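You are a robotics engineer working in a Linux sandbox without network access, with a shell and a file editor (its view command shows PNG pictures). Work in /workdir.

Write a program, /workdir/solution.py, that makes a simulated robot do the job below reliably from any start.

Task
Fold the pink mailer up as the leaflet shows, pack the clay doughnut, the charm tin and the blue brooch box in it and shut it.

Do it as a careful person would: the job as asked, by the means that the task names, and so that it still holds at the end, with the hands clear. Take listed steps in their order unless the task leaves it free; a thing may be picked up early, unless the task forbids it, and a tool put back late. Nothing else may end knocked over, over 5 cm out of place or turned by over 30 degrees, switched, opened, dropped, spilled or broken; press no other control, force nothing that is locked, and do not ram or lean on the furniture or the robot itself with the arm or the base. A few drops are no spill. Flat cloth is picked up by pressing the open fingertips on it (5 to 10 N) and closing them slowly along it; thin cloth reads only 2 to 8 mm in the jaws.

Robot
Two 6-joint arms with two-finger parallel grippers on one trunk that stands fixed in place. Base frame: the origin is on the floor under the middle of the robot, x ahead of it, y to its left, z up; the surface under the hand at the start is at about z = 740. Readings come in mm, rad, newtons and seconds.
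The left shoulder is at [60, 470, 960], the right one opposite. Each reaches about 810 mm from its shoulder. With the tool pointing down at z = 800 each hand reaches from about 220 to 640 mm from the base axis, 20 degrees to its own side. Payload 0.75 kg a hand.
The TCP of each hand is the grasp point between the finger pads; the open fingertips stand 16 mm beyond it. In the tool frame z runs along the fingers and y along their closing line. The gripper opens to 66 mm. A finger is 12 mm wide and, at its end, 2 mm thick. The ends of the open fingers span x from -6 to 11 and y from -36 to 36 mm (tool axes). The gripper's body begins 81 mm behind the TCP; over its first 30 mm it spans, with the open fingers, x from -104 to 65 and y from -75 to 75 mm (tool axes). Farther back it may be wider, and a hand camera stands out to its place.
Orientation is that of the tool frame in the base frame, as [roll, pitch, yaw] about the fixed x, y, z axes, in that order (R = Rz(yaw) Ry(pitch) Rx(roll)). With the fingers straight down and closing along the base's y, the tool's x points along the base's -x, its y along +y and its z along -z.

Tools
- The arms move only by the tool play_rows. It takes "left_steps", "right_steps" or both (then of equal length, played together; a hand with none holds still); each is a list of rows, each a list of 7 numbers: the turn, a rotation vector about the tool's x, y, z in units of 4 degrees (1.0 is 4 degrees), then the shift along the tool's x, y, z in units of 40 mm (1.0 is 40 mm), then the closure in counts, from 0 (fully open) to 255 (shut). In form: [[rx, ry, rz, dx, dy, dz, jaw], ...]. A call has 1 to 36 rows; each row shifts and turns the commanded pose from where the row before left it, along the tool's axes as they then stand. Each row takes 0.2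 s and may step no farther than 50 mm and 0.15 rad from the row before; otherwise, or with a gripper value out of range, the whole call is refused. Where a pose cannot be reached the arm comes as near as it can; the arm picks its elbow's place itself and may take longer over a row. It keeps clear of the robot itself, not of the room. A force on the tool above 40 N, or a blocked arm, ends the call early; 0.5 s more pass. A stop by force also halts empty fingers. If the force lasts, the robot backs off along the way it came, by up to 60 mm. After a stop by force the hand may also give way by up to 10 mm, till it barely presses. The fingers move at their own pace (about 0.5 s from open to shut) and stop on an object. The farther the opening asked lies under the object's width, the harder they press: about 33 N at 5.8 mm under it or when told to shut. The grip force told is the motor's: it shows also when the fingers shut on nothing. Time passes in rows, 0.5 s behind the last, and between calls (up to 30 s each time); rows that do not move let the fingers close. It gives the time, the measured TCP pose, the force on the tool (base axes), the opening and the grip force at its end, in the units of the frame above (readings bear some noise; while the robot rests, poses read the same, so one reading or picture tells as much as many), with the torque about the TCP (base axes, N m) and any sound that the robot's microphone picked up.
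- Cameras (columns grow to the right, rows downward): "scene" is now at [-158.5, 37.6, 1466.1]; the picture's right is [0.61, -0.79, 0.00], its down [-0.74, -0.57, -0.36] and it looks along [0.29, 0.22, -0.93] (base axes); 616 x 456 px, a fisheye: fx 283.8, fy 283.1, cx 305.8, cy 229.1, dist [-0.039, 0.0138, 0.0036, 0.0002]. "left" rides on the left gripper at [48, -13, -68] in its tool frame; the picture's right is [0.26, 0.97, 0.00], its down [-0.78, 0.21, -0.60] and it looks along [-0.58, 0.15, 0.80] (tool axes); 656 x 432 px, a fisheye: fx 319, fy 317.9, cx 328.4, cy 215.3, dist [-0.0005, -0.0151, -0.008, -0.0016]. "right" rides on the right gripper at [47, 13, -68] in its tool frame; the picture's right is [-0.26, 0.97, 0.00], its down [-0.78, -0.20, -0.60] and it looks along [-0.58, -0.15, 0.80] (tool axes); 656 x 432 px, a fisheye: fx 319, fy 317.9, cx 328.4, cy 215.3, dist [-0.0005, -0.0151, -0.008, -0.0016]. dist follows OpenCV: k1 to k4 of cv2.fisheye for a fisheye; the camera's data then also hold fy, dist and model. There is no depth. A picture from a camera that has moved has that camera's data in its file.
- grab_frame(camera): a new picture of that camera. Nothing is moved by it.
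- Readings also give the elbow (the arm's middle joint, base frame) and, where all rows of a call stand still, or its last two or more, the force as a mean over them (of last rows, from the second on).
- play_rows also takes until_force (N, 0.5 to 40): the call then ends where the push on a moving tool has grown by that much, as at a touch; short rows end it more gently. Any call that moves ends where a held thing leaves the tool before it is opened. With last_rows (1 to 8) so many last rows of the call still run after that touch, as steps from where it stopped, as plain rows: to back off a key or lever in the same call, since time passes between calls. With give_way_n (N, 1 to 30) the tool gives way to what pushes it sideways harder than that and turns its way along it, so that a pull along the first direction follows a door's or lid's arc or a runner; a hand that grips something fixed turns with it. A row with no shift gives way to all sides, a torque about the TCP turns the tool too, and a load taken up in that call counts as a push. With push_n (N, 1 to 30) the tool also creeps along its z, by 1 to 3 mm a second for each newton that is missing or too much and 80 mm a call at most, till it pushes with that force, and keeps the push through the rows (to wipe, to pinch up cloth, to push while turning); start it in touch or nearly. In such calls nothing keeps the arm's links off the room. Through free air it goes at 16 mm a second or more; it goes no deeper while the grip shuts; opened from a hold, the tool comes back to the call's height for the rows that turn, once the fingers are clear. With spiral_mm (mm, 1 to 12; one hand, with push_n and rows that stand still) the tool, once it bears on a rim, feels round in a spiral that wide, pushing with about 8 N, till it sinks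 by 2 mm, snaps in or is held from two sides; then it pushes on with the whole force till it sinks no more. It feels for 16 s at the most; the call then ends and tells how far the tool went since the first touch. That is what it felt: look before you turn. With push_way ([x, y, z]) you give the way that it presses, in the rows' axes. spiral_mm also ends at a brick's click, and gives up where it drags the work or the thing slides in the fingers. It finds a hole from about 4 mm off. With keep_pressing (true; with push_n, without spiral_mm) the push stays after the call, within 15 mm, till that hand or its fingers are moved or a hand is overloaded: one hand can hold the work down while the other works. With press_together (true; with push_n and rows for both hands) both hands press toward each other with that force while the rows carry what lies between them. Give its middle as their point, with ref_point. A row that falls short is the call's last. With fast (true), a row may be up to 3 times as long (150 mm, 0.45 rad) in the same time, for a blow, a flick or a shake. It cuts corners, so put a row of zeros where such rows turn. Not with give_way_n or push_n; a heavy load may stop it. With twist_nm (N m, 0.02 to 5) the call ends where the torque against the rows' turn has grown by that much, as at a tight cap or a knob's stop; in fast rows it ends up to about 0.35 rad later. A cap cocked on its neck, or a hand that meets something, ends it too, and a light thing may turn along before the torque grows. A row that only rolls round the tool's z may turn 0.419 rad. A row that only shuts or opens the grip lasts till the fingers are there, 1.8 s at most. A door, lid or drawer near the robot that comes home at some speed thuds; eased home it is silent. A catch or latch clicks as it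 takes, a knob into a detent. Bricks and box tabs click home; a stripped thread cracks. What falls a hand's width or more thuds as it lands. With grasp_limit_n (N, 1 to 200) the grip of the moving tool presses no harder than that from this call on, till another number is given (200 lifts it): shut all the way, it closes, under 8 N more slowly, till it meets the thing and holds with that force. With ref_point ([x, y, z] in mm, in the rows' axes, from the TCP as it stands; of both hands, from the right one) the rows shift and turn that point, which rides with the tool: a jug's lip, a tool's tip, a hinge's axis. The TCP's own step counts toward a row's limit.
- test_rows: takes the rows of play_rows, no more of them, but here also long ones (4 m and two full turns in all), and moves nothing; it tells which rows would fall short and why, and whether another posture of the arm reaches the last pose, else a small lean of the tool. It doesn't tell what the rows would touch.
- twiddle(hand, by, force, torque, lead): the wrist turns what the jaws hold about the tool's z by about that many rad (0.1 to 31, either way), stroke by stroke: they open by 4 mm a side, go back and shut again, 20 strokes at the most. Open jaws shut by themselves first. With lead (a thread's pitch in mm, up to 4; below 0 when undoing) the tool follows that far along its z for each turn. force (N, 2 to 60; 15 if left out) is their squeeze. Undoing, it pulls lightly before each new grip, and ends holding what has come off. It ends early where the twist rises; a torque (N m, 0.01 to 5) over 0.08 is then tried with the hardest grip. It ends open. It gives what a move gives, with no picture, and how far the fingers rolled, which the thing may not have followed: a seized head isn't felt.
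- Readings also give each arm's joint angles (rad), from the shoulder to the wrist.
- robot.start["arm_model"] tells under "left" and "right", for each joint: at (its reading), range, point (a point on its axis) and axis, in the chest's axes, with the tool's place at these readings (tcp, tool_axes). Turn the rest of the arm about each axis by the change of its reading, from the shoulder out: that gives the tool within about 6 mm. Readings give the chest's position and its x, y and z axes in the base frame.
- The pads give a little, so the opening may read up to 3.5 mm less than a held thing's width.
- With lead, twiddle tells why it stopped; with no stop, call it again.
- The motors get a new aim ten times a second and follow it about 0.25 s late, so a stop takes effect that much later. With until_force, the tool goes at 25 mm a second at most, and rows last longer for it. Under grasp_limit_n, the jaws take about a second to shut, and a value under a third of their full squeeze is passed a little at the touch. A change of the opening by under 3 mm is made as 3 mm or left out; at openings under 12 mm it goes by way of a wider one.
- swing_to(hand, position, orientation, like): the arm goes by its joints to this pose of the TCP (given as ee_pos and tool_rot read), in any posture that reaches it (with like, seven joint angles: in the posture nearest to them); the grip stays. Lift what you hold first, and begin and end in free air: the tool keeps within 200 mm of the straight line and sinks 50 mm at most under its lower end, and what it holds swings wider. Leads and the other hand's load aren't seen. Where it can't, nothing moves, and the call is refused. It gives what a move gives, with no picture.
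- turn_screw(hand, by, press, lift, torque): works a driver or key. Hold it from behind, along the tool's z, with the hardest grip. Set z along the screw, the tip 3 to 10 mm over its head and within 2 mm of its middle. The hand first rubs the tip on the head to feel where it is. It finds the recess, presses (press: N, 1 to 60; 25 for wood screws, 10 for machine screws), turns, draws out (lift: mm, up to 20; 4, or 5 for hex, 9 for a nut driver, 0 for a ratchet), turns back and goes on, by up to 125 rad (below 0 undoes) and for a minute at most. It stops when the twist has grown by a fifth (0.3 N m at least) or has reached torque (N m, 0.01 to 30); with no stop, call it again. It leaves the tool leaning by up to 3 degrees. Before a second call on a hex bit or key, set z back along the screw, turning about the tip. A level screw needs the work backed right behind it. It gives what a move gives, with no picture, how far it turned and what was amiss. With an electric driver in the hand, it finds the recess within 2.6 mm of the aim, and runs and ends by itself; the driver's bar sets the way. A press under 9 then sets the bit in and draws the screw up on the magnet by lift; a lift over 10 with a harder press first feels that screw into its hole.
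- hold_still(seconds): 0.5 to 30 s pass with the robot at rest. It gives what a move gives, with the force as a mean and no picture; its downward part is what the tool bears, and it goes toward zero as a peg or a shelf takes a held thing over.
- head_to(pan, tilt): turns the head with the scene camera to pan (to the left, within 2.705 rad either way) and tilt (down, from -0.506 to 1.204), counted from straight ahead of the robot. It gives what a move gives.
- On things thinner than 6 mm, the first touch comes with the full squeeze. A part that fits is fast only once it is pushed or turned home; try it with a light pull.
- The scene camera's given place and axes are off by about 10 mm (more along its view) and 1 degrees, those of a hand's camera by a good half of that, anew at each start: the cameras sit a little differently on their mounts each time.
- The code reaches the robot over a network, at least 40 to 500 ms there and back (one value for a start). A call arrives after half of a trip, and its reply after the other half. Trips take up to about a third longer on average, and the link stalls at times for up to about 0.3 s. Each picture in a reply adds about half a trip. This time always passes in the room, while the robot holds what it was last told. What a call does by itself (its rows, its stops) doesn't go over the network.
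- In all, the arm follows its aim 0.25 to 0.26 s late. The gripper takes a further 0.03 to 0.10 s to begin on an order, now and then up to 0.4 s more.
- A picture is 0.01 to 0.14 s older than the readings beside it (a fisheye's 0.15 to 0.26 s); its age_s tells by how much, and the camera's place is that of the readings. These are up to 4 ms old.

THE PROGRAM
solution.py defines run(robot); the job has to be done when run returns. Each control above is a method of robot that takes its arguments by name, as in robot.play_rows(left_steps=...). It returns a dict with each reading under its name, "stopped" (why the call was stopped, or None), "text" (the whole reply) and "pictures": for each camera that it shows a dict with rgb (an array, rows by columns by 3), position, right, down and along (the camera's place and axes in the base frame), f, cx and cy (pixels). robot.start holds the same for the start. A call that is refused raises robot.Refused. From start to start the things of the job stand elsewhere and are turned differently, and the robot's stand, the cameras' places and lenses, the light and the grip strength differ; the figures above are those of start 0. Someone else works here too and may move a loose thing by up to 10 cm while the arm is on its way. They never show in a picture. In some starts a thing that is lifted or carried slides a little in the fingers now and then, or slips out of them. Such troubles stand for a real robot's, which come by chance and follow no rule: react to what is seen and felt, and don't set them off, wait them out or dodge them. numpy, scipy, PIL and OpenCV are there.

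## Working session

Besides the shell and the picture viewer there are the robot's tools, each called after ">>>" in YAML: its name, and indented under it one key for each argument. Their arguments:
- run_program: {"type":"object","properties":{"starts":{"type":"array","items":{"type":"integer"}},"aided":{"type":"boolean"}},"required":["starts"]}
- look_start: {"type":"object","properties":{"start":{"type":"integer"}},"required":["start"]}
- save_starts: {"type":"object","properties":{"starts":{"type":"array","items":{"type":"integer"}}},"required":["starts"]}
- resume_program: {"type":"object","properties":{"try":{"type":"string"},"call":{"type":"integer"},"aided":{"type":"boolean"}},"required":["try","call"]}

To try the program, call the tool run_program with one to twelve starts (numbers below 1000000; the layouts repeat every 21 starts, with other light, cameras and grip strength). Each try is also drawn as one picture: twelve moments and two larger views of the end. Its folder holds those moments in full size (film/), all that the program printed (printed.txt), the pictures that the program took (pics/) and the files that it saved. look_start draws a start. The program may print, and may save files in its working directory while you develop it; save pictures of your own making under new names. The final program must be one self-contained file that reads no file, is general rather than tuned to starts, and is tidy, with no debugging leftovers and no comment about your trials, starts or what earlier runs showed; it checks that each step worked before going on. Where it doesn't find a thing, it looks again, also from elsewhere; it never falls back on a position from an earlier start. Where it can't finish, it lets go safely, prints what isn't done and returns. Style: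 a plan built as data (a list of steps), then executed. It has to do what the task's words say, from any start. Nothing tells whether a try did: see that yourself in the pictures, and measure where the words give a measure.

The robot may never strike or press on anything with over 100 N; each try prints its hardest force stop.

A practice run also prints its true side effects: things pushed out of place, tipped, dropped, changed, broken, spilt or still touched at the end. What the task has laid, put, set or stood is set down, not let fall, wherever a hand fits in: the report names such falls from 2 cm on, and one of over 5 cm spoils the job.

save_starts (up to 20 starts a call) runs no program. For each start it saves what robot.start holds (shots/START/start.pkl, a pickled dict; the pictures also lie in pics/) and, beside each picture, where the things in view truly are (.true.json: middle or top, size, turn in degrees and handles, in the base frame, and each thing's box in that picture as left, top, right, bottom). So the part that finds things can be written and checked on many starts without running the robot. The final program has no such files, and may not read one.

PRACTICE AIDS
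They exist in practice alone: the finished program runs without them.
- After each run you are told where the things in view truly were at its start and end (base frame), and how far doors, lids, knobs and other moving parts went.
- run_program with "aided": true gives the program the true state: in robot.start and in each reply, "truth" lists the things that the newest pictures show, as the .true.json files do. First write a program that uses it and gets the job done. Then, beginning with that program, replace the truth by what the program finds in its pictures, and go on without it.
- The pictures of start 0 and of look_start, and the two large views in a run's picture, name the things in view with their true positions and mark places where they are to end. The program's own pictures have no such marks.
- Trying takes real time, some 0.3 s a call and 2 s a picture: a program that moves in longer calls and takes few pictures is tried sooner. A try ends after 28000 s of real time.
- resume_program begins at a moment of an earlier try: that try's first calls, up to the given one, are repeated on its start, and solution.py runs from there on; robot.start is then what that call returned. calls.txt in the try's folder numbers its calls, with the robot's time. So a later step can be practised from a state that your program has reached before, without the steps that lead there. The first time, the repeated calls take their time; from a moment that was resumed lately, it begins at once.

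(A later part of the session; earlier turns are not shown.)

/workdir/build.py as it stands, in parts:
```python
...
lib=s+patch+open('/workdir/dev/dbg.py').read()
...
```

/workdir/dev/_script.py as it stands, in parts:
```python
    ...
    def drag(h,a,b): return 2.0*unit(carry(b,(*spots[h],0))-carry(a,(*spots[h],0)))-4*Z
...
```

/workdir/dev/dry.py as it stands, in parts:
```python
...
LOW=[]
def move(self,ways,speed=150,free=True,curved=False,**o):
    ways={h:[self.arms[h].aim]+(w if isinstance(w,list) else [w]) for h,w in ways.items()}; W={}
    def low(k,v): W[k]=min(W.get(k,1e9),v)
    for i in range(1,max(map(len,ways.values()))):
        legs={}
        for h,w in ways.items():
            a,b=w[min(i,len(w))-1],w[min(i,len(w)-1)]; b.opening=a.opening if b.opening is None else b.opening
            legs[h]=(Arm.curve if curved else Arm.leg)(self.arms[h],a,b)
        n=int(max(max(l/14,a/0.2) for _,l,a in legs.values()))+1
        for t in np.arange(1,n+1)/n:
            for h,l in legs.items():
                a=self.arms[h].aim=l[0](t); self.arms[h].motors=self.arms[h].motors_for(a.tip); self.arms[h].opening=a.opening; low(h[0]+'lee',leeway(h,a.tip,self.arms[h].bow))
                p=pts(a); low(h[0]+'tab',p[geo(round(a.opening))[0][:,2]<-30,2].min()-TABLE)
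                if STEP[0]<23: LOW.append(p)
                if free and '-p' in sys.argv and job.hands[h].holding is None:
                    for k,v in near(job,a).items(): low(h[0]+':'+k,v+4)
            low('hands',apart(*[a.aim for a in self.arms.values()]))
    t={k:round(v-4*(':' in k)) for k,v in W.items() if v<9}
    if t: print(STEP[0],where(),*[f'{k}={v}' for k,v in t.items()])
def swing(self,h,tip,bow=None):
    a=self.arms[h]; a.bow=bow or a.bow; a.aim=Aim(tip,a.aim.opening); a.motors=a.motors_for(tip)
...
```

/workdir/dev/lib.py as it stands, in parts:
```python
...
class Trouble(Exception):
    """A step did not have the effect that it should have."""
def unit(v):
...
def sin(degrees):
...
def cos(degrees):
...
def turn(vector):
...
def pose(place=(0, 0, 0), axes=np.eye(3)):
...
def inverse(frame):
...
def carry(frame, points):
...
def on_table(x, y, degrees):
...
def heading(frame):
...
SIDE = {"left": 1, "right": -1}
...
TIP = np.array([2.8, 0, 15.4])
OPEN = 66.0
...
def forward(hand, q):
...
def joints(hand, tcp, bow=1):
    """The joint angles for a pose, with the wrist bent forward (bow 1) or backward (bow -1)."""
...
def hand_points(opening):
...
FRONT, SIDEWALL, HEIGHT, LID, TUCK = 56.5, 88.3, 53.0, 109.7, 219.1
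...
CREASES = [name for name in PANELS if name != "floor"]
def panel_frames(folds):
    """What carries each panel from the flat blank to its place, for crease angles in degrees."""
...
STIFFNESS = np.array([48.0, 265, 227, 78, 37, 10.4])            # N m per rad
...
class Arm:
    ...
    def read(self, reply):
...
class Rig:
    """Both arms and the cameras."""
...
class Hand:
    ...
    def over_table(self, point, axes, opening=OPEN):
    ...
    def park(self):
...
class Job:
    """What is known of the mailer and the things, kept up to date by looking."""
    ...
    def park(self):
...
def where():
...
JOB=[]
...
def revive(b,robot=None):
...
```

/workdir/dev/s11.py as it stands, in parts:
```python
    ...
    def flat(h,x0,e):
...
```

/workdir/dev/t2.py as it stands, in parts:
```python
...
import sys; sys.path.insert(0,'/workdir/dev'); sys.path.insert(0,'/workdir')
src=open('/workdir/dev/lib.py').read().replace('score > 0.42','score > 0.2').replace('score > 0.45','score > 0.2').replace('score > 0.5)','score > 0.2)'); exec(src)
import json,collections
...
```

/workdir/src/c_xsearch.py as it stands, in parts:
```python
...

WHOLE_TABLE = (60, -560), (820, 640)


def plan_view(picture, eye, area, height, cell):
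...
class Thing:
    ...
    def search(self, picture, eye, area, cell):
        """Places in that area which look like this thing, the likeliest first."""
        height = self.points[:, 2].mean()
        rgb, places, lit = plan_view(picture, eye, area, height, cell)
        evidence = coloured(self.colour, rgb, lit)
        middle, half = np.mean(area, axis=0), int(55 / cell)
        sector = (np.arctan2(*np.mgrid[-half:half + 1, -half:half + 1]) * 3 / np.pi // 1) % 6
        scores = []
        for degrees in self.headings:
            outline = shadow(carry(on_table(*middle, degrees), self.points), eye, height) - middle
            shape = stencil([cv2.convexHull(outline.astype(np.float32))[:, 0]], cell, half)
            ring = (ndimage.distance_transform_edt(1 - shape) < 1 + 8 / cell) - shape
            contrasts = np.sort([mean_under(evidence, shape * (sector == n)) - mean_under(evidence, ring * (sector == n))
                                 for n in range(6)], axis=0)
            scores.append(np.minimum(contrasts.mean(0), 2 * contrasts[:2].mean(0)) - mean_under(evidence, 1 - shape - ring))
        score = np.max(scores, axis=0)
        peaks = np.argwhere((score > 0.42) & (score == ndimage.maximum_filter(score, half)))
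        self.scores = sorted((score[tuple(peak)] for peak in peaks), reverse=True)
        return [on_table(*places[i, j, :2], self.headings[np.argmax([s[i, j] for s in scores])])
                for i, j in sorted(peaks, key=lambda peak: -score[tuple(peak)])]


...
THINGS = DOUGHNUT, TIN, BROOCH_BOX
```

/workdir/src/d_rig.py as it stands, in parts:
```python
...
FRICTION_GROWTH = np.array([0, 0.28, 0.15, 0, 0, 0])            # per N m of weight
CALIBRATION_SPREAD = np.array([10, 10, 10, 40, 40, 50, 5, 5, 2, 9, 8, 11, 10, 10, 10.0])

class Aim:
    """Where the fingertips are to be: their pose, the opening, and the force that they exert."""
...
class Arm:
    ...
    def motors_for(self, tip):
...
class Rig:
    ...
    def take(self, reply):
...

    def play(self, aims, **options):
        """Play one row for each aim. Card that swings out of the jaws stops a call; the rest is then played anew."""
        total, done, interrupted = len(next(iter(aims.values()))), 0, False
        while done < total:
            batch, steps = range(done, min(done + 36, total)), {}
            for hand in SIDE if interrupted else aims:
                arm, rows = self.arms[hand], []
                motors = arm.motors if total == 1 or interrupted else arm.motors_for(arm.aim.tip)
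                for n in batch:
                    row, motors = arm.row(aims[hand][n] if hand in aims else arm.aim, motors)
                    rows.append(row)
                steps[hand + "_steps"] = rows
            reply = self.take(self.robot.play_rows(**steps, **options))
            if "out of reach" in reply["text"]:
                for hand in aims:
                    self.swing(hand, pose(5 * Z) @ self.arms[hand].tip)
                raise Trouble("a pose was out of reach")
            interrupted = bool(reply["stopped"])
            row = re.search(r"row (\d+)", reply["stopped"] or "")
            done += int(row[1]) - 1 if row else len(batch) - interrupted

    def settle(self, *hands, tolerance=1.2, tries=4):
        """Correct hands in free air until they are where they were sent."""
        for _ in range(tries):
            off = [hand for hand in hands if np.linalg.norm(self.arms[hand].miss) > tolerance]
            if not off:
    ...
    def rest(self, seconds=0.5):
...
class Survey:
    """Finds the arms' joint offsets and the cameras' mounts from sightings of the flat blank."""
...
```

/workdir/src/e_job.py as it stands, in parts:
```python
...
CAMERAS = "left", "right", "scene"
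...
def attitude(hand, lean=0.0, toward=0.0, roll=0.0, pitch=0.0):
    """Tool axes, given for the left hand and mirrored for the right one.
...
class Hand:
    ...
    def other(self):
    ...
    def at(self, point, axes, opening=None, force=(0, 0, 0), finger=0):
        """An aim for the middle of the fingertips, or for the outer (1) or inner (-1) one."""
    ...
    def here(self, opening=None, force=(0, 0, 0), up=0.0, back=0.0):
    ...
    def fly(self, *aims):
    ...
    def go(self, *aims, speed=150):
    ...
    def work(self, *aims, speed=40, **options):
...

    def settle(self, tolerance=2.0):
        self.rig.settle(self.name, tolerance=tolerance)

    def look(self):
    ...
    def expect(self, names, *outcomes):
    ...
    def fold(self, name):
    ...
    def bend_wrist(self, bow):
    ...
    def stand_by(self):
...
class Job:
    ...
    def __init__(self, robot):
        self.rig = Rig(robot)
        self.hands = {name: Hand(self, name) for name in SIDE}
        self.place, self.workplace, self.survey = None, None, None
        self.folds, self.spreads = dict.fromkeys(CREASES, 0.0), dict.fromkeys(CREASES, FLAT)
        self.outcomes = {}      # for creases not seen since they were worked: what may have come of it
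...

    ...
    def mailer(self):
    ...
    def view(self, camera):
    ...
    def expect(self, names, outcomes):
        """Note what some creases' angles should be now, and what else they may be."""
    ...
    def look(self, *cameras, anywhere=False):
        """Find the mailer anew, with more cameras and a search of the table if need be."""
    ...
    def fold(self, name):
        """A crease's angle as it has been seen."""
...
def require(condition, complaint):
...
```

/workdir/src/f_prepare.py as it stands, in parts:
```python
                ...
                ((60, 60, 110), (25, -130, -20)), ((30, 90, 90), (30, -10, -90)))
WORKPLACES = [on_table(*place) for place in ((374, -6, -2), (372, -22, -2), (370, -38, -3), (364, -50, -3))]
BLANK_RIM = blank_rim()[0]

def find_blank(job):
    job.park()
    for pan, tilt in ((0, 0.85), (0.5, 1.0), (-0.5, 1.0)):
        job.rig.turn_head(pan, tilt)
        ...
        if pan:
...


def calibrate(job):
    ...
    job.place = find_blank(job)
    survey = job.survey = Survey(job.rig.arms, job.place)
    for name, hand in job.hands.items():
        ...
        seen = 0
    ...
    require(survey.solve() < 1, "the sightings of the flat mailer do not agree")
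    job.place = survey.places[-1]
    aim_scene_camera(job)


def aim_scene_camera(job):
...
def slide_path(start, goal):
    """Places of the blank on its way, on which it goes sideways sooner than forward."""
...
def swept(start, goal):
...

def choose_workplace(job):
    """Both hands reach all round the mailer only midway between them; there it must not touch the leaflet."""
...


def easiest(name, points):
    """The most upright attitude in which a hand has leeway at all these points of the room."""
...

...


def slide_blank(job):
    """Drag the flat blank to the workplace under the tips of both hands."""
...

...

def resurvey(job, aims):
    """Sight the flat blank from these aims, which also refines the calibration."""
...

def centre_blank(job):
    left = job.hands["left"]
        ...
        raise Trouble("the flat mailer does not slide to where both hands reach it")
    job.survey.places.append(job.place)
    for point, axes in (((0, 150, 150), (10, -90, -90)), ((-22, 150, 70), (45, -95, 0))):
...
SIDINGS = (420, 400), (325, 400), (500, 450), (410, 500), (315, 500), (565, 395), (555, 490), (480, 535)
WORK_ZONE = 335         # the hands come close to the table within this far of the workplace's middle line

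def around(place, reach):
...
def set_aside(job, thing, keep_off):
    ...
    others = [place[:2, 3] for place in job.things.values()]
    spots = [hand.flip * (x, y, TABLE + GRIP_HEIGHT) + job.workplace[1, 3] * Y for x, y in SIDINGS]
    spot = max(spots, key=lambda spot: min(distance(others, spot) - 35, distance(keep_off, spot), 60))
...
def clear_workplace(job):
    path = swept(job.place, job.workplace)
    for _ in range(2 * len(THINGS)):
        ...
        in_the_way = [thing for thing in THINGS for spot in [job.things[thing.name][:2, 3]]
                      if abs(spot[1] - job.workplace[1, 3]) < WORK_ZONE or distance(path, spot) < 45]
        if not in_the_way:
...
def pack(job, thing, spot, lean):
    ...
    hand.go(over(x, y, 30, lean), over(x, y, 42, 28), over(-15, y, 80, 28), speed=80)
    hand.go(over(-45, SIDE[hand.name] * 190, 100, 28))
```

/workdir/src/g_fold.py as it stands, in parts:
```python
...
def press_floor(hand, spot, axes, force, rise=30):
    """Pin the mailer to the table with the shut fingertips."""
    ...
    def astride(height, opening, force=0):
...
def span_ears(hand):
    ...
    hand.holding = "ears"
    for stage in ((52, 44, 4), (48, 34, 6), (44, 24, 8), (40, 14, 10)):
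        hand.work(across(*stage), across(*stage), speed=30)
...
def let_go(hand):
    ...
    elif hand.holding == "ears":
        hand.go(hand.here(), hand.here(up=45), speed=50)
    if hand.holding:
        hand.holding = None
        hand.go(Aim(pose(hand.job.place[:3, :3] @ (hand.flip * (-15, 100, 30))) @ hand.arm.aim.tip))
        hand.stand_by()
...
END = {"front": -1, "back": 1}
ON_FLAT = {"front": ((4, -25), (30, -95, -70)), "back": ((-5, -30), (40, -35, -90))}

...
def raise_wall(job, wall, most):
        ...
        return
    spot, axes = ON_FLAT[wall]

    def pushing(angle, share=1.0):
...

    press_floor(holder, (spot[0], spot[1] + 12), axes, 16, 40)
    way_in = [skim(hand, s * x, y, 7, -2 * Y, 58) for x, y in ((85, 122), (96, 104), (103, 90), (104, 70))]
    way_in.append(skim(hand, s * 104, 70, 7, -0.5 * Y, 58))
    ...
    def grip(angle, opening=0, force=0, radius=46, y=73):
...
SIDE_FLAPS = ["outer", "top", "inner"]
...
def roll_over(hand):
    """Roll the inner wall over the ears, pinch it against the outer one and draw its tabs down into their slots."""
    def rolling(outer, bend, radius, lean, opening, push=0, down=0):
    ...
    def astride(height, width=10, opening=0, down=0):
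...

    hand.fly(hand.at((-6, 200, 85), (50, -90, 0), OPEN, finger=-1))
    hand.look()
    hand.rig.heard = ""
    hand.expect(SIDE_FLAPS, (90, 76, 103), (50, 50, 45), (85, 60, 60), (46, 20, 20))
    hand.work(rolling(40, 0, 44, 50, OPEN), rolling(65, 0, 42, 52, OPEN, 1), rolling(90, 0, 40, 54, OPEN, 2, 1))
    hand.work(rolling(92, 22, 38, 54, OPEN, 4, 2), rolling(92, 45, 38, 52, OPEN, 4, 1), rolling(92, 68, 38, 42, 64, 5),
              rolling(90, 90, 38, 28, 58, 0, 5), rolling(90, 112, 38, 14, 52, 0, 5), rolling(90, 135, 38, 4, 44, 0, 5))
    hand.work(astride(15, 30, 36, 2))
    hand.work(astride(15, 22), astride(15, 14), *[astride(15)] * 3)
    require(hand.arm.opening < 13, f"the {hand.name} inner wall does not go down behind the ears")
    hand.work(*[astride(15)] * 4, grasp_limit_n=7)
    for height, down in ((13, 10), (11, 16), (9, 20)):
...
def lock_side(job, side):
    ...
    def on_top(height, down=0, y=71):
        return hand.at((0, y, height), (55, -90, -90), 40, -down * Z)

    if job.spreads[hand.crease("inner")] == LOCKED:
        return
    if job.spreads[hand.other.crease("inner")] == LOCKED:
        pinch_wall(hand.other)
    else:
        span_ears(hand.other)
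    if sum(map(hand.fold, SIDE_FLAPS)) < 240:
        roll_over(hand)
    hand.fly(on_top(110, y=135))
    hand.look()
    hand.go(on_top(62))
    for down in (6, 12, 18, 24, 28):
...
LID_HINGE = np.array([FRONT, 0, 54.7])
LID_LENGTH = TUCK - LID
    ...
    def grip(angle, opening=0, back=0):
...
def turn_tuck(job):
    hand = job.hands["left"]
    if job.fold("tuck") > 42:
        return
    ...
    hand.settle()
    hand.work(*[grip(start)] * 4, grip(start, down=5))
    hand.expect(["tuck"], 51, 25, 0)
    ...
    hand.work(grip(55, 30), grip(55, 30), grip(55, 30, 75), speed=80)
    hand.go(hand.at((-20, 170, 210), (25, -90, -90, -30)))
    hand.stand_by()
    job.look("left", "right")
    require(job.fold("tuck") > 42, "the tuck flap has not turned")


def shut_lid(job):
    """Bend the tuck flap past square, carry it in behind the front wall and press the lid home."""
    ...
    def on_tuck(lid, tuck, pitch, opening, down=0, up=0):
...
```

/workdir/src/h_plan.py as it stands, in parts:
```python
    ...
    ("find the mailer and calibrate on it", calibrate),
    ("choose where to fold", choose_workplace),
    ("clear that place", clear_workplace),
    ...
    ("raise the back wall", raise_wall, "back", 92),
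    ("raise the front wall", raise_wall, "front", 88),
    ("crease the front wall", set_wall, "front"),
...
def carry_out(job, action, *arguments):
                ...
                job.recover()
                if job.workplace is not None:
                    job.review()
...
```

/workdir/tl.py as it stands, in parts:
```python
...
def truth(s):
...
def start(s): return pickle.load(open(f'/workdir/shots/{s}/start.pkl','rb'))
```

```bash
cd /workdir && for d in 047_start0 047_start13 049_start22 049_start24 049_start26 049_start27 049_start41; do echo -n "$d "; ./l.sh $d 1 999 'back|Lbe' | grep -E "raise_wall:(31|34)" | head -4 | sed -E 's/LOOK.*err/err/; s/^[0-9]+ raise_wall:34 L[-0-9,]+ //; s/ w65.*M\[[^]]*\]a-?[0-9]+//;s/ w66.*M\[[^]]*\]a-?[0-9]+//; s/back/b/; s/TROUBLE.*//' | tr '\n' '|'; echo; done; ./l.sh 049_start27 169 230 'back|Lbe' | grep -E "raise_wall:(31|34)" | head -4 | sed -E 's/LOOK.*err/err/; s/^[0-9]+ raise_wall:34 L[-0-9,]+ //; s/ w6[56].*M\[[^]]*\]a-?[0-9]+//' | tr '\n' '|'
```

```text
047_start0 err [0.9 3.4 0.4] |m-3,0,-4 F[10 -3 -15] b=26 Lbe=26 |m-2,2,-7 F[10 -2 -12] b=63 Lbe=30 |m0,3,-6 F[15 -4 -10] b=96 Lbe=24 |
047_start13 err [-4.3 -0.3 -0.2] |m-4,-1,-4 F[10 -3 -14] b=27 Lbe=27 |m-1,2,-7 F[10 -3 -12] b=62 Lbe=31 |m-1,2,-2 F[12 -1 -9] b=96 Lbe=25 |
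049_start22 err [-7.2 1.1 0.2] |m-4,0,-3 F[9 -3 -15] b=27 Lbe=26 |m-2,3,-5 F[10 -1 -12] b=64 Lbe=29 |m-1,2,-4 F[13 -2 -9] b=96 Lbe=24 |
049_start24 err [1.1 7.4 0.5] |m-5,0,-5 F[10 -3 -15] b=26 Lbe=27 |m-3,3,-8 F[10 -2 -12] b=63 Lbe=29 |m-1,3,-5 F[13 -4 -8] b=96 Lbe=22 |
049_start26 err [1.3 -1.6 -0.1] |m-6,-2,-2 F[10 -5 -16] b=31 Lbe=27 |m-5,1,-7 F[10 -2 -12] b=66 Lbe=28 |m-1,1,-4 F[16 -4 -11] b=96 Lbe=22 |
049_start27 err [6.2 -5.3 -0.4] |m-6,0,-8 F[11 -4 -17] b=23 Lbe=26 |m-1,8,-28 F[22 -10 -26] b=30 Lbe=27 ||
049_start41 err [-7.6 7.9 0.6] Lbe=-6 |m-5,-2,-6 F[12 -4 -17] b=25 Lbe=26 |m-4,3,-8 F[11 -2 -13] b=64 Lbe=30 |m-2,3,-4 F[14 -4 -9] b=96 Lbe=22 |
err [5.3 -4.8 -0.5] |m-4,0,-5 F[8 -2 -16] back=26 Lbe=27 |m-5,2,-8 F[10 -2 -13] back=66 Lbe=30 |m0,3,-7 F[15 -4 -10] back=95 Lbe=26 |
```

```bash
cd /workdir
python3 - <<'P'
import pickle
R={r[0]:r for r in pickle.load(open('runs/049_start27/rec.pkl','rb'))}
print([(n,R[n][1][:4],list(R[n][3].get('pictures',{}))) for n in range(163,172)])
for n in (163,166,167,168): print(n,[(t['name'][12:],t['centre'],t.get('now')) for t in R[n][3]['truth'] if t['name'][12:] in('lid','tuck flap','left lid wing','left outer wall') or 'leaf' in t['name']])
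P
./l.sh 049_start27 156 162 'back|Lbe|lid|Lw|Lo' | cut -c1-130; ./l.sh 049_start41 1 999 'back|Lbe|lid|Lw|Lo' | grep -E "raise_wall:(28|34)" | head -3| cut -c1-150
```

```text
[(163, 'play', []), (164, 'grab', ['left']), (165, 'grab', ['right']), (166, 'play', []), (167, 'play', []), (168, 'play', []), (169, 'play', []), (170, 'play', []), (171, 'play', [])]
163 [('left lid wing', [539.0, 76.0, 770.0], 0.0), ('left outer wall', [377.0, 100.0, 743.0], 0.7), ('lid', [534.0, -20.0, 770.0], -0.2), ('tuck flap', [610.0, -23.0, 788.0], -0.1)]
166 [('left lid wing', [533.0, 75.0, 784.0], 0.0), ('left outer wall', [377.0, 100.0, 742.0], 0.7), ('lid', [529.0, -21.0, 783.0], -0.2), ('tuck flap', [601.0, -23.0, 813.0], -0.1)]
167 [('left lid wing', [524.0, 80.0, 795.0], 0.0), ('left outer wall', [373.0, 101.0, 742.0], 0.5), ('lid', [522.0, -16.0, 795.0], -0.1)]
168 [('left outer wall', [366.0, 104.0, 743.0], 0.4), ('left lid wing', [526.0, 89.0, 783.0], 0.0), ('lid', [527.0, -7.0, 783.0], -0.4)]
156 get_under:28 L77,106,41 m-3,-2,1 F[1 0 3] w65.9 M[371,-16,741]a-1 Lbe=20 
LOOK 157 get_under:30 l 214/238~1.2 err [6.4 -3.8 -0.4] 
158 press_floor:3 R40,-117,33 m1,3,1 F[4 4 -5] w0.0 M[371,-15,742]a-1 Lbe=20 
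159 press_floor:10 R41,-122,6 m1,-2,0 F[-4 -6 21] w0.0 M[371,-15,742]a-1 Lbe=20 
LOOK 160 raise_wall:24 l 223/244~1.2 err [6.4 -4.5 -0.6] 
161 raise_wall:28 L96,49,34 m-4,-2,-1 F[-5 3 2] w65.9 M[372,-15,749]a-2t5 back=1 Lbe=22 
162 press_floor:3 R-5,29,40 m0,-1,-2 F[-2 -5 3] w0.0 M[373,-15,750]a-2t4 Lbe=22 
155 raise_wall:28 L97,48,32 m-5,-3,-3 F[-8 4 3] w65.9 M[384,-11,749]a-3t5 back=1 Lbe=22 
160 raise_wall:34 L86,50,36 m-5,-2,-6 F[12 -4 -17] w65.9 R-6,32,6 m1,1,0 F[-3 -4 28] w0.0 M[385,-11,741]a-4 back=25 Lbe=26 
161 raise_wall:34 L70,55,57 m-4,3,-8 F[11 -2 -13] w65.9 R-6,32,6 m1,1,0 F[-5 -3 28] w0.0 M[385,-11,741]a-4 back=64 Lbe=30 
```

View /tmp/a.png

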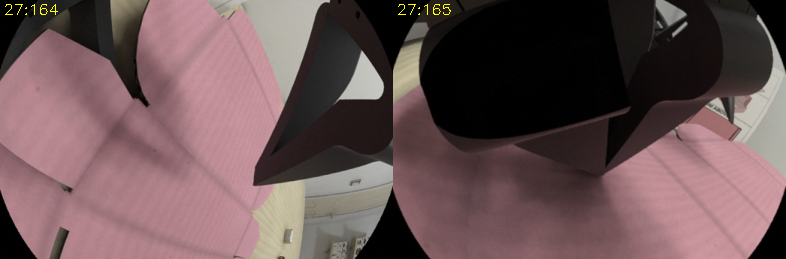

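```bash
cd /workdir && cat > /tmp/j.py <<'P'
import sys; sys.path.insert(0,'/workdir/dev')
from lib import *
for d,ns in (('049_start27',(166,167,168)),('049_start41',(160,161,162))):
    R={r[0]:r for r in pickle.load(open(f'/workdir/runs/{d}/rec.pkl','rb'))}; LK=pickle.load(open(f'/workdir/runs/{d}/looks.pkl','rb'))
    job=revive(LK[ns[0]-2]); cmd={h:a.command for h,a in job.rig.arms.items()}
    for n in ns:
        _,_,kw,rep=R[n]; P={}
        for h,a in job.rig.arms.items():
            for r in kw[h+'_steps']: cmd[h]=cmd[h]@pose(np.array(r[3:6])*40,turn(np.radians(np.array(r[:3])*4)))
            a.read(rep); P[h]=carry(a.tip,hand_points(a.opening)-TIP)
            if h=='left': lag=(joints(h,cmd[h])-a.motors); print(n,'lag',(lag*1000).round(),'Nm',lag*STIFFNESS,'F',a.force,'T',rep['left_torque'],end=' ')
        D=np.linalg.norm(P['left'][:,None]-P['right'],axis=2); print('gap %.0f low %.0f'%(D.min(),np.sort(P['left'][:288,2])[0]-740))
P
python3 /tmp/j.py
```

```text
166 lag [-22. -71.  -3. -13.   4.   8.] Nm [ -1.1 -18.7  -0.7  -1.    0.2   0.1] F [ 10.8  -4.4 -17. ] T [-0.18, 0.07, -0.19] gap 63 low 13
167 lag [-47. -99.   8.   5.   4. -20.] Nm [ -2.2 -26.1   1.7   0.4   0.2  -0.2] F [ 21.6 -10.4 -25.7] T [-0.23, -0.18, -0.24] gap 56 low 17
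168 lag [ -86. -134.   57.  -46.   15.   35.] Nm [ -4.1 -35.5  12.9  -3.6   0.6   0.4] F [-5.2  2.6  1.2] T [0.04, 0.09, 0.1] gap 50 low 14
160 lag [-19. -70.   6. -11.   8.   1.] Nm [ -0.9 -18.6   1.3  -0.8   0.3   0. ] F [ 12.2  -3.7 -17.4] T [-0.32, -0.01, -0.21] gap 63 low 15
161 lag [-35. -54.   3. -17.   5.  -3.] Nm [ -1.7 -14.4   0.6  -1.4   0.2  -0. ] F [ 10.8  -2.2 -12.8] T [-0.05, -0.12, -0.2] gap 54 low 36
162 lag [-51. -37.   3.   6.  12. -19.] Nm [-2.4 -9.8  0.7  0.4  0.4 -0.2] F [14.  -3.8 -9.4] T [-0.14, -0.26, -0.23] gap 33 low 49
```

```bash
cd /workdir
cp -r src /tmp/src_049; python3 - <<'P'
import re
def sub(p,a,b,n=1):
    s=open(p).read(); assert s.count(a)>=1,(p,a); assert n!=1 or s.count(a)==1,(p,a,s.count(a)); open(p,'w').write(s.replace(a,b))
def between(p,a,b,new):
    s=open(p).read(); i=s.index(a); j=s.index(b,i) if b else len(s); open(p,'w').write(s[:i]+new+s[j:])
open('/workdir/dev/ed.py','w').write('''def sub(p,a,b,n=1):
    p='/workdir/src/'+p; s=open(p).read(); assert s.count(a)>=1,(p,a); assert n!=1 or s.count(a)==1,(p,a,s.count(a)); open(p,'w').write(s.replace(a,b))
def between(p,a,b,new):
    p='/workdir/src/'+p; s=open(p).read(); i=s.index(a); j=s.index(b,i) if b else len(s); open(p,'w').write(s[:i]+new+s[j:])
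''')
p='src/c_xsearch.py'
sub(p,"WHOLE_TABLE = (60, -560), (820, 640)\n","WHOLE_TABLE = (60, -560), (820, 640)\nFAR = 630       # the leaflet stands beyond this, and its drawings look a little like the things\n")
sub(p,"score = np.max(scores, axis=0)\n","score = np.max(scores, axis=0) - 0.17 * (places[..., 0] > FAR)\n")
sub(p,"score > 0.42","score > 0.45")
p='src/d_rig.py'
between(p,"    def swing(self","    def move(self",'''    def send(self, hand, tcp):
        """Command a pose outright. Rows only add to the commanded pose, which a stop leaves unknown."""
        arm = self.arms[hand]
        like = np.insert(joints(hand, tcp, arm.bow) * np.where([1, 0, 0, 1, 0, 1], -SIDE[hand], 1), 2, 0)
        for _ in range(3):
            reply = self.robot.swing_to(hand=hand, position=tcp[:3, 3].tolist(), like=like.tolist(),
                                        orientation=Rotation.from_matrix(tcp[:3, :3]).as_euler("xyz").tolist())
            if not self.take(reply)["stopped"]:
                arm.command = tcp
                return

    def swing(self, hand, tip, bow):
        arm = self.arms[hand]
        arm.bow = bow
        self.send(hand, forward(hand, arm.motors_for(tip)))
        arm.aim, arm.trail = Aim(arm.tip, arm.aim.opening), np.zeros(6)

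''')
between(p,"    def play(self","    def settle(self",'''    def play(self, aims, **options):
        """Play one row for each aim. Card that shifts in the jaws stops a call, which is then taken up again."""
        while any(aims.values()):
            passed = {hand: [(arm.command, arm.aim)] for hand, arm in self.arms.items()}
            steps = {hand + "_steps": [] for hand in aims}
            for hand, way in aims.items():
                arm = self.arms[hand]
                motors = arm.motors if len(way) == 1 else arm.motors_for(arm.aim.tip)
                for aim in way[:MOST_ROWS]:
                    row, motors = arm.row(aim, motors)
                    steps[hand + "_steps"].append(row)
                    passed[hand].append((arm.command, aim))
            reply = self.take(self.robot.play_rows(**steps, **options))
            if "out of reach" in reply["text"]:
                for hand in aims:
                    self.swing(hand, pose(5 * Z) @ self.arms[hand].tip, self.arms[hand].bow)
                raise Trouble("a pose was out of reach")
            stop = re.search(r"row (\\d+)", reply["stopped"] or "")
            done = int(stop[1]) if stop else MOST_ROWS
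            for hand, states in passed.items() if reply["stopped"] else ():
                command, self.arms[hand].aim = states[:done + 1][-1]
                self.send(hand, command)
            aims = {hand: way[done:] for hand, way in aims.items()}

''')
sub(p,"CALIBRATION_SPREAD =","MOST_ROWS = 36\nCALIBRATION_SPREAD =")
p='src/e_job.py'
sub(p,"self.place, self.workplace, self.survey = None, None, None","self.place, self.survey = None, None")
p='src/f_prepare.py'
between(p,"WORKPLACES =","\n\ndef find_blank",'''NEAR_LEFT = on_table(335, 45, 0)        # where the left arm is strong enough to raise the back wall and the lid
WORKPLACE = on_table(374, -6, -2)       # where both hands reach all round the mailer
''')
sub(p,"survey = job.survey = Survey(","survey = Survey(")
sub(p,"    job.place = survey.places[-1]\n    aim_scene_camera(job)\n","    job.place = survey.places[-1]\n    aim_scene_camera(job)\n    job.survey = survey\n")
between(p,"def choose_workplace","def easiest","")
between(p,"def slide_blank","def resurvey",'''def drag(job, goal):
    """Drag the mailer under the tips of both hands, which press on its flat side flaps."""
    rig, path = job.rig, slide_path(job.place, goal)
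    spots = {"left": (15, 120, 0), "right": (15, -150, 0)}
    axes = {name: easiest(name, [carry(place, spot) for place in path[::4]]) for name, spot in spots.items()}

    def over(name, place, height, force=(0, 0, 0)):
        point = carry(place, spots[name]) + (height + 3 * sin(axes[name][0])) * Z
        return Aim(pose(point, attitude(name, *axes[name])), 0, force)

    def pull(name, a, b):
        return 2.5 * unit(carry(b, spots[name]) - carry(a, spots[name])) - 6 * Z

    rig.move({name: over(name, path[0], 90) for name in SIDE}, 200, curved=True)
    rig.move({name: over(name, path[0], 18) for name in SIDE})
    job.look(*CAMERAS)
    rig.move({name: [over(name, path[0], 4), over(name, path[0], 4, -6 * Z)] for name in SIDE}, 30, False)
    rig.move({name: [over(name, b, 4, pull(name, a, b)) for a, b in zip(path, path[1:])] for name in SIDE}, 50, False)
    rig.move({name: [over(name, goal, 4), over(name, goal, 60)] for name in SIDE}, 50)
    job.place = goal


def slide(job, goal, tolerance=8):
    """Bring the mailer to within that many mm of a place, while its side flaps still lie flat."""
    for _ in range(5):
        off = inverse(goal) @ job.place
        if max(np.linalg.norm(off[:2, 3]), 4 * abs(heading(off))) < tolerance:
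            return
        for hand in job.hands.values():
            let_go(hand)
            hand.bend_wrist(1)
        drag(job, goal)
        job.rig.move({name: hand.at((-20, 225, 150), (10, -90, -90), OPEN) for name, hand in job.hands.items()},
                     200, curved=True)
        job.look(*CAMERAS, anywhere=True)
    raise Trouble("the mailer does not slide to where the hands reach it")


''')
between(p,"def centre_blank","    job.survey.places.append",'''def refine_calibration(job):
    left = job.hands["left"]
    slide(job, NEAR_LEFT, 20)
''')
sub(p," + job.workplace[1, 3] * Y for"," for")
sub(p,"swept(job.place, job.workplace)","swept(job.place, NEAR_LEFT)")
sub(p,"abs(spot[1] - job.workplace[1, 3]) < WORK_ZONE","abs(spot[1]) < WORK_ZONE")
sub(p,"of the workplace's middle line","of the robot's middle line")
sub(p,"""    hand.go(over(-45, SIDE[hand.name] * 190, 100, 28))""","""    view = job.view(hand.name)
    for packed in THINGS[:len(job.packed)]:
        packed.search(view.picture, view.eye, around(job.place, 150), 2.0)
    hand.go(over(-45, SIDE[hand.name] * 190, 100, 28))""")
p='src/h_plan.py'
between(p,'    ("choose where','    ("raise the front','''    ("clear a place to fold it", clear_workplace),
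    ("slide it there", slide, NEAR_LEFT, 12),
    ("refine the calibration", refine_calibration),
    ("raise the back wall", raise_wall, "back", 92),
''')
sub(p,"job.workplace is not None","job.survey")
p='src/g_fold.py'
sub(p,'''ON_FLAT = {"front": ((4, -25), (30, -95, -70)), "back": ((-5, -30), (40, -35, -90))}''','''ON_FLAT = {"front": (WORKPLACE, (4, -25), (30, -95, -70)), "back": (NEAR_LEFT, (-5, -30), (40, -35, -90))}''')
sub(p,"    spot, axes = ON_FLAT[wall]\n","    place, spot, axes = ON_FLAT[wall]\n")
sub(p,"    press_floor(holder, (spot[0], spot[1] + 12), axes, 16, 40)\n","    slide(job, place, 16 if wall == \"back\" else 8)\n    press_floor(holder, (spot[0], spot[1] + 12), axes, 16, 40)\n")
sub(p,"((52, 44, 4), (48, 34, 6), (44, 24, 8), (40, 14, 10))","((52, 44, 5), (48, 34, 9), (44, 24, 12), (40, 13, 14))")
between(p,"    hand.fly(hand.at((-6, 200, 85)","    hand.work(astride(15, 30",'''    hand.fly(hand.at((-6, 200, 85), (50, -90, 0), OPEN, finger=-1))
    hand.look()
    outer, bent = min(hand.fold("outer") - 6, 65), max(hand.fold("top") + hand.fold("inner") - 12, 0)
    hand.rig.heard = ""
    hand.expect(SIDE_FLAPS, (90, 76, 103), (54, 40, 66), (85, 60, 60), (50, 10, 70), (46, 20, 20))
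    hand.work(rolling(outer, bent, 44, 50, OPEN), rolling(65, bent, 42, 52, OPEN, 1),
              rolling(90, bent, 40, np.interp(bent, (45, 135), (54, 4)), np.interp(bent, (60, 135), (OPEN, 44)), 2, 1))
    hand.work(*[rolling(outer, bend, 38, *rest) for outer, bend, *rest in (
        (92, 22, 54, OPEN, 4, 2), (92, 45, 52, OPEN, 4, 1), (92, 68, 42, 64, 5, 0),
        (90, 90, 28, 58, 0, 5), (90, 112, 14, 52, 0, 5), (90, 135, 4, 44, 0, 5)) if bend > min(bent, 130)])
''')
sub(p,'''    if sum(map(hand.fold, SIDE_FLAPS)) < 240:
        roll_over(hand)
    hand.fly(on_top(110, y=135))
    hand.look()
''','''    if not rolled():
        roll_over(hand)
    hand.fly(on_top(110, y=135))
    hand.look()
    require(rolled(), f"the {side} side wall has sprung open")
''')
sub(p,'''(55, -90, -90), 40, -down * Z)

''','''(55, -90, -90), 40, -down * Z)

    def rolled():
        return sum(map(hand.fold, SIDE_FLAPS)) > 240

''')
sub(p,'''    if job.fold("tuck") > 42:''','''    if job.fold("tuck") > 50:''')
between(p,"    hand.work(*[grip(start)] * 4, grip(start, down=5))","    hand.go(hand.at((-20, 170, 210)",'''    hand.work(*[grip(start)] * 4, grip(start, down=8))
    hand.expect(["tuck"], 58, 30, 0)
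    hand.work(*[grip(angle, down=8) for angle in np.linspace(start, 100, 15)[1:]])
    job.rig.rest(10)
    hand.work(grip(88, down=5), grip(75, down=3), grip(61))
    hand.work(grip(61, 30), grip(61, 30), grip(61, 30, 75), speed=80)
''')
sub(p,'''require(job.fold("tuck") > 42,''','''require(job.fold("tuck") > 50,''')
between(p,"def shut_lid",None,'''def on_tuck(hand, lid, tuck, pitch, opening, push=0, up=0):
    """The front finger on the tuck flap, pushing along the lid so that the flap bends and the lid does not."""
    point = carry(panel_frames({"back": 90, "lid": lid, "tuck": tuck})["tuck"], (TUCK + 31 - tuck / 25, 0, 0))
    along = np.array([-sin(lid), 0, cos(lid)])
    return hand.at(point + (2.5 + up) * along, (32, -90, -90, pitch - lid), opening, -push * (along + X / 7), -1)


def astride_tuck(hand, lid, tuck, down):
    """The jaws round the outside of the corner between the lid and the tuck flap."""
    half, slope = tuck / 2, lid + tuck / 2
    corner = LID_HINGE + LID_LENGTH * np.array([-sin(lid), 0, cos(lid)])
    point = corner - (26 * sin(half) - 1.5 * cos(half) - 1) * np.array([cos(slope), 0, sin(slope)])
    axes = np.interp(lid, (10, 50), (32, 20)), -90, -90, 90 - slope
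    return hand.at(point, axes, 52 * cos(half) + 3 * sin(half), -down * Z)


def back_up(hand):
    """Stand the shut fingers behind the back wall, so that a push from the front does not shift the mailer."""
    def behind(gap, y, height):
        return hand.at((FRONT + gap, y, height), (45, -115, -90), 0)

    hand.fly(behind(40, 170, 90))
    hand.go(behind(20, 30, 30), behind(5, 20, 25), speed=80)
    hand.holding = "back"


def tuck_in(job):
    """Pinch the tuck flap past square and carry it down behind the front wall."""
    hand = job.hands["left"]
    hand.go(on_tuck(hand, job.folds["lid"], job.folds["tuck"], job.folds["lid"] / 2 - 15, 56, up=40))
    job.look("left", "right")
    lid, tuck = job.folds["lid"] + job.folds["back"] - 90, job.folds["tuck"]
    require(tuck > 35, "the tuck flap has been bent open")
    if lid > 18:
        back_up(hand.other)
    hand.go(on_tuck(hand, lid, tuck, 22, 56, up=12))
    hand.settle(1.2)
    hand.work(on_tuck(hand, lid, tuck, 24, 56, 1), on_tuck(hand, lid + 4, tuck + 8, 28, 56, 3),
              on_tuck(hand, lid + 6, 80, 34, 56, 6), on_tuck(hand, lid + 6, 95, 39, 54, 8), speed=30)
    hand.work(on_tuck(hand, lid + 6, 95, 40, 44, 8), *[astride_tuck(hand, lid + 7, 98, 8 * cos(lid))] * 2,
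              *[astride_tuck(hand, lid + 8, 110, 6 * cos(lid))] * 2, speed=30)
    hand.expect(["lid", "tuck"], (lid + 10, 114), (lid, tuck))
    job.look("left", "scene")
    require(job.fold("tuck") > 90, "the fingers have slipped off the tuck flap")
    let_go(hand.other)
    hand.work(*[astride_tuck(hand, angle, 110 if angle < 50 else 119, np.interp(angle, (10, 55), (6, 3)))
                for angle in np.arange(79, lid + 10, -6)[::-1]])


def shut_lid(job):
    hand = job.hands["left"]

    def on_lid(lid, opening, pitch, down=0, up=2):
        point = LID_HINGE + 83 * np.array([-sin(lid), 0, cos(lid)]) + up * np.array([cos(lid), 0, sin(lid)])
        return hand.at(point, (20, -90, -90, pitch), opening, -down * Z, 1)

    def tucked():
        return job.fold("lid") > 66 and job.fold("lid") + job.fold("tuck") > 160

    hand.other.stand_by()
    hand.fly(hand.at((0, 150, 240), (25, -90, -90, -15), 56))
    if tucked():
        hand.go(on_lid(job.folds["lid"], OPEN, 10, up=20))
    else:
        tuck_in(job)
        hand.expect(["lid", "tuck"], (80, 97), (78, 65), (55, 60))
        hand.work(*[on_lid(78, opening, pitch, 3) for opening, pitch in ((42, -44), (56, -38), (OPEN, -10), (OPEN, 10))],
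                  speed=30)
        job.look(*CAMERAS)
        require(tucked(), "the tuck flap has not gone in behind the front wall")
    hand.expect(["lid", "tuck"], (91, 89), (75, 100), (55, 60))
    for lid, down in ((82, 6), (87, 8), (90, 8), (91, 12)):
        hand.work(on_lid(lid, OPEN, 10, down), speed=30)
    job.rig.rest(8)
    hand.work(on_lid(90, OPEN, 10, up=80), speed=60)
    hand.stand_by()
    job.rig.rest(3)
    job.look(*CAMERAS)
    require(job.fold("lid") > 86, "the lid does not stay shut")


''')
sub(p,'''        hand.go(hand.here(), hand.here(up=45), speed=50)
''','''        hand.go(hand.here(), hand.here(up=45), speed=50)
    elif hand.holding == "back":
        hand.go(hand.here(back=130))
''')
P
python3 build.py; cat dev/dry.py
```

```text
"""dry.py x y heading first last [-r]: run the plan without robot, printing tight clearances."""
import sys; sys.path.insert(0,'/workdir/dev')
import lib; from lib import *
from scipy.spatial import ConvexHull
from functools import lru_cache
@lru_cache(None)
def geo(o): return hand_points(o),[np.unique(ConvexHull(p).equations.round(6),axis=0) for p in hand_parts(o)]
NAMES=['rail','block','eye','wrist','tip+','tip-','fin+','fin-']
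def sdf(aim,pts):
    p=carry(inverse(aim.tip@pose(-TIP)),pts); return np.array([(p@e[:,:3].T+e[:,3]).max(1).min() for e in geo(round(aim.opening))[1]])
def pts(aim): return carry(aim.tip@pose(-TIP),geo(round(aim.opening))[0])
def apart(a,b): return min(sdf(a,pts(b)).min(),sdf(b,pts(a)).min())
GRID={}
for n,(*_,o) in PANELS.items():
    g=np.stack(np.meshgrid(np.arange(-110,270,5.),np.arange(-200,201,5.)),-1).reshape(-1,2); g=np.r_[g[within(o,g)],RIMS[n][0][:,:2],o]; GRID[n]=np.c_[g,np.full(len(g),1.5)]
def panels(job,aim,folds,lim=4):
    F=panel_frames(folds); out=[]
    for n,g in GRID.items():
        d=sdf(aim,carry(job.place@F[n],g))-1.5
        out+=[f'{short(n)}/{NAMES[k]}:{v:.0f}' for k,v in enumerate(d) if v<lim]
    return ' '.join(out)
def near(job,aim):
    F=panel_frames(job.folds); out={}
    for n,g in GRID.items():
        d=sdf(aim,carry(job.place@F[n],g[::2]))-1.5; k=d.argmin(); out[short(n)+'/'+NAMES[k][:3]]=d[k]
    return out
LOW=[]
def move(self,ways,speed=150,free=True,curved=False,**o):
    ways={h:[self.arms[h].aim]+(w if isinstance(w,list) else [w]) for h,w in ways.items()}; W={}
    def low(k,v): W[k]=min(W.get(k,1e9),v)
    for i in range(1,max(map(len,ways.values()))):
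        legs={}
        for h,w in ways.items():
            a,b=w[min(i,len(w))-1],w[min(i,len(w)-1)]; b.opening=a.opening if b.opening is None else b.opening
            legs[h]=(Arm.curve if curved else Arm.leg)(self.arms[h],a,b)
        n=int(max(max(l/14,a/0.2) for _,l,a in legs.values()))+1
        for t in np.arange(1,n+1)/n:
            for h,l in legs.items():
                a=self.arms[h].aim=l[0](t); self.arms[h].motors=self.arms[h].motors_for(a.tip); self.arms[h].opening=a.opening; low(h[0]+'lee',leeway(h,a.tip,self.arms[h].bow))
                p=pts(a); low(h[0]+'tab',p[geo(round(a.opening))[0][:,2]<-30,2].min()-TABLE)
                if STEP[0]<23: LOW.append(p)
                if free and '-p' in sys.argv and job.hands[h].holding is None:
                    for k,v in near(job,a).items(): low(h[0]+':'+k,v+4)
            low('hands',apart(*[a.aim for a in self.arms.values()]))
    t={k:round(v-4*(':' in k)) for k,v in W.items() if v<9}
    if t: print(STEP[0],where(),*[f'{k}={v}' for k,v in t.items()])
def swing(self,h,tip,bow=None):
    a=self.arms[h]; a.bow=bow or a.bow; a.aim=Aim(tip,a.aim.opening); a.motors=a.motors_for(tip)
def look(self,*a,**k): self.outcomes.clear()
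if __name__=='__main__':
    sys.path.insert(0,'/workdir'); from tl import start
    Rig.move=move; Rig.swing=swing; Rig.settle=Rig.rest=Rig.picture=lambda *a,**k:None; Job.look=look; lib.require=lambda *a:None; lib.look_closely=lambda *a:0
    job=Job(type('R',(),{'start':start(13),'n':0,'state':lambda:''})); JOB[:]=[job]; job.workplace=job.place=on_table(*map(float,sys.argv[1:4])); job.park(); STEP=[0]
    job.things={DOUGHNUT.name:on_table(420,-400,0),TIN.name:on_table(320,-400,0),BROOCH_BOX.name:on_table(560,355,-97)}
    out=sys.stdout
    for i in range(4,int(sys.argv[5])+1):
        STEP[0]=i; sys.stdout=out if i>=int(sys.argv[4]) else open('/dev/null','w')
        if i==4 or '-r' in sys.argv:
            job.park()
            for h in job.hands.values(): h.holding=None; h.fly(h.over_table((330,job.place[1,3]*SIDE[h.name]+210,190),(15,-90,-70)))
        PLAN[i][1](job,*PLAN[i][2:])
    P=np.concatenate(LOW); Q=P[P[:,2]<TABLE+35]; print('low y',Q[:,1].min().round(),Q[:,1].max().round(),'x',Q[:,0].min().round(),Q[:,0].max().round(),'far',(P[:,0]-0.3*(P[:,2]-TABLE)).max().round())
```

```bash
cd /workdir; sed -n 3,10p src/h_plan.py; python3 build.py; python3 dev/dry.py 335 45 0 4 26 -p 2>&1 | cut -c1-110 | awk '{k=$1 $2} !(k in s){s[k]=1; print}' | grep -E "^(4|5|22|26|low|Trace|  |[A-Z])" | tail -32
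```

```text
PLAN = [
    ("find the mailer and calibrate on it", calibrate),
    ("clear a place to fold it", clear_workplace),
    ("slide it there", slide, NEAR_LEFT, 12),
    ("refine the calibration", refine_calibration),
    ("raise the back wall", raise_wall, "back", 92),
    ("raise the front wall", raise_wall, "front", 88),
    ("crease the front wall", set_wall, "front"),
4 raise_wall:38 l:Lbe/fin=-2
5 drag:18 l:floor/tip=1 l:back/tip=-3 l:lid/rai=1 l:Lw/rai=-1 r:Ri/tip=1
5 raise_wall:38 l:Lfe/fin=0 l:Lfe/tip=4
Traceback (most recent call last):
  File "/workdir/dev/dry.py", line 61, in <module>
    PLAN[i][1](job,*PLAN[i][2:])
    ~~~~~~~~~~^^^^^^^^^^^^^^^^^^
  File "/workdir/dev/lib.py", line 1387, in pack
    view = job.view(hand.name)
AttributeError: 'NoneType' object has no attribute 'rgb'
```

```bash
cd /workdir && python3 - <<'P'
import sys; sys.path.insert(0,'dev'); from ed import *
p='f_prepare.py'
sub(p,'''        point = carry(place, spots[name]) + (height + 3 * sin(axes[name][0])) * Z
''','''        outward = 0.8 * max(height - 18, 0) * SIDE[name]
        point = carry(place, spots[name]) + (0, outward, height + 3 * sin(axes[name][0]))
''')
sub(p,"over(name, path[0], 90)","over(name, path[0], 130)")
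P
sed -i 's/lib.look_closely=lambda \*a:0/lib.look_closely=lambda *a:0; Job.view=lambda *a:type("V",(),{"picture":0,"eye":0}); Thing.search=lambda *a:[]/' dev/dry.py; python3 build.py; python3 dev/dry.py 335 45 0 4 26 -p 2>&1 | cut -c1-110 | awk '{k=$1 $2} !(k in s){s[k]=1; print}' | grep -E "^(5|22|26|low|Trace|  |[A-Z])" | tail -32
cat > /tmp/d2.py <<'P'
import sys; sys.argv+=['-p']; sys.path[:0]=['/workdir/dev','/workdir']
import dry,lib; from dry import *; from tl import start,truth
Rig.move=move; Rig.swing=swing; Rig.settle=Rig.rest=Rig.picture=lambda *a,**k:None; Job.look=look; lib.require=lambda *a:None; dry.STEP=[26]
def new(pl):
    job=Job(type('R',(),{'start':start(13),'n':0,'state':lambda:''})); JOB[:]=[job]; job.place=pl; job.park(); return job
job=new(on_table(365,50,0))
for h in job.hands.values(): h.fly(h.over_table((330,job.place[1,3]*SIDE[h.name]+210,190),(15,-90,-70)))
job.folds=dict.fromkeys(CREASES,90.); job.folds.update(lid=53,tuck=60); print('retry'); shut_lid(job)
for s in range(21):
    m=truth(s)['pink mailer']; dry.STEP[0]=100+s; slide(new(on_table(*m['centre'][:2],m['yaw']+90)),NEAR_LEFT)
P
python3 /tmp/d2.py | grep -v "drag:2[0-9] l:L[a-z]*/tip" | cut -c1-100
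```

```text
5 drag:19 l:floor/tip=1 l:back/tip=-3 l:lid/rai=1 l:Lw/rai=-1 r:Ri/tip=1
5 raise_wall:38 l:Lfe/fin=0 l:Lfe/tip=4
26 tuck_in:19 llee=8
26 shut_lid:17 llee=6
low y -312.0 306.0 x 218.0 557.0 far 569.0Traceback (most recent call last):
  File "/tmp/d2.py", line 7, in <module>
    for h in job.hands.values(): h.fly(h.over_table((330,job.place[1,3]*SIDE[h.name]+210,190),(15,-90,-70)))
                                 ~~~~~^^^^^^^^^^^^^^^^^^^^^^^^^^^^^^^^^^^^^^^^^^^^^^^^^^^^^^^^^^^^^^^^^^^^^^
  File "/workdir/dev/lib.py", line 942, in fly
    self.rig.move({self.name: list(aims)}, 200, curved=True)
    ~~~~~~~~~~~~~^^^^^^^^^^^^^^^^^^^^^^^^^^^^^^^^^^^^^^^^^^^
  File "/workdir/dev/dry.py", line 42, in move
    if free and '-p' in sys.argv and job.hands[h].holding is None:
                                     ^^^
NameError: name 'job' is not defined. Did you mean: 'Job'?
```

```bash
cd /workdir && sed -i 's/JOB\[:\]=\[job\]; job.place=pl;/JOB[:]=[job]; dry.job=job; job.place=pl;/' /tmp/d2.py && cp /tmp/d2.py dev/d2.py && python3 dev/d2.py | awk '/drag:19/ && !/lee|hands|tab/ {next} {print}' | sed -E '/drag:19/s/ [lr]:[^ ]*//g' | cut -c1-100
```

```text
retry
26 back_up:6 r:back/tip=-5 r:lid/tip=-5 r:back/fin=1 r:Rbe/fin=2 r:Rw/fin=-1 r:Ro/fin=3 r:Rt/fin=0 r
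26 tuck_in:11 llee=1
26 tuck_in:19 llee=8
26 shut_lid:17 llee=6
```

```bash
cd /workdir && python3 - <<'P'
import sys; sys.path.insert(0,'dev'); from ed import *
p='g_fold.py'
sub(p,"(45, -115, -90), 0)","(55, -123, -90), 0)")
sub(p,"hand.fly(behind(40, 170, 90))\n    hand.go(behind(20, 30, 30), behind(5, 20, 25), speed=80)","hand.fly(behind(30, 170, 90))\n    hand.go(behind(16, 90, 40), behind(12, 30, 25), behind(5, 22, 25), speed=80)")
sub(p,'''    return hand.at(point + (2.5 + up) * along, (32, -90, -90, pitch - lid), opening, -push * (along + X / 7), -1)''','''    axes = np.interp(lid, (10, 50), (32, 20)), -90, -90, pitch - lid
    return hand.at(point + (2.5 + up) * along, axes, opening, -push * (along + X / 7), -1)''')
P
python3 build.py; python3 dev/d2.py | grep "^26" | cut -c1-100
```

```text
26 back_up:6 rlee=-13 r:back/fin=0 r:Rbe/fin=1 r:Ro/fin=1 r:Rt/fin=5 r:Ri/fin=2 r:lid/fin=1
26 let_go:8 rlee=-5
26 tuck_in:19 llee=8
26 shut_lid:17 llee=6
```

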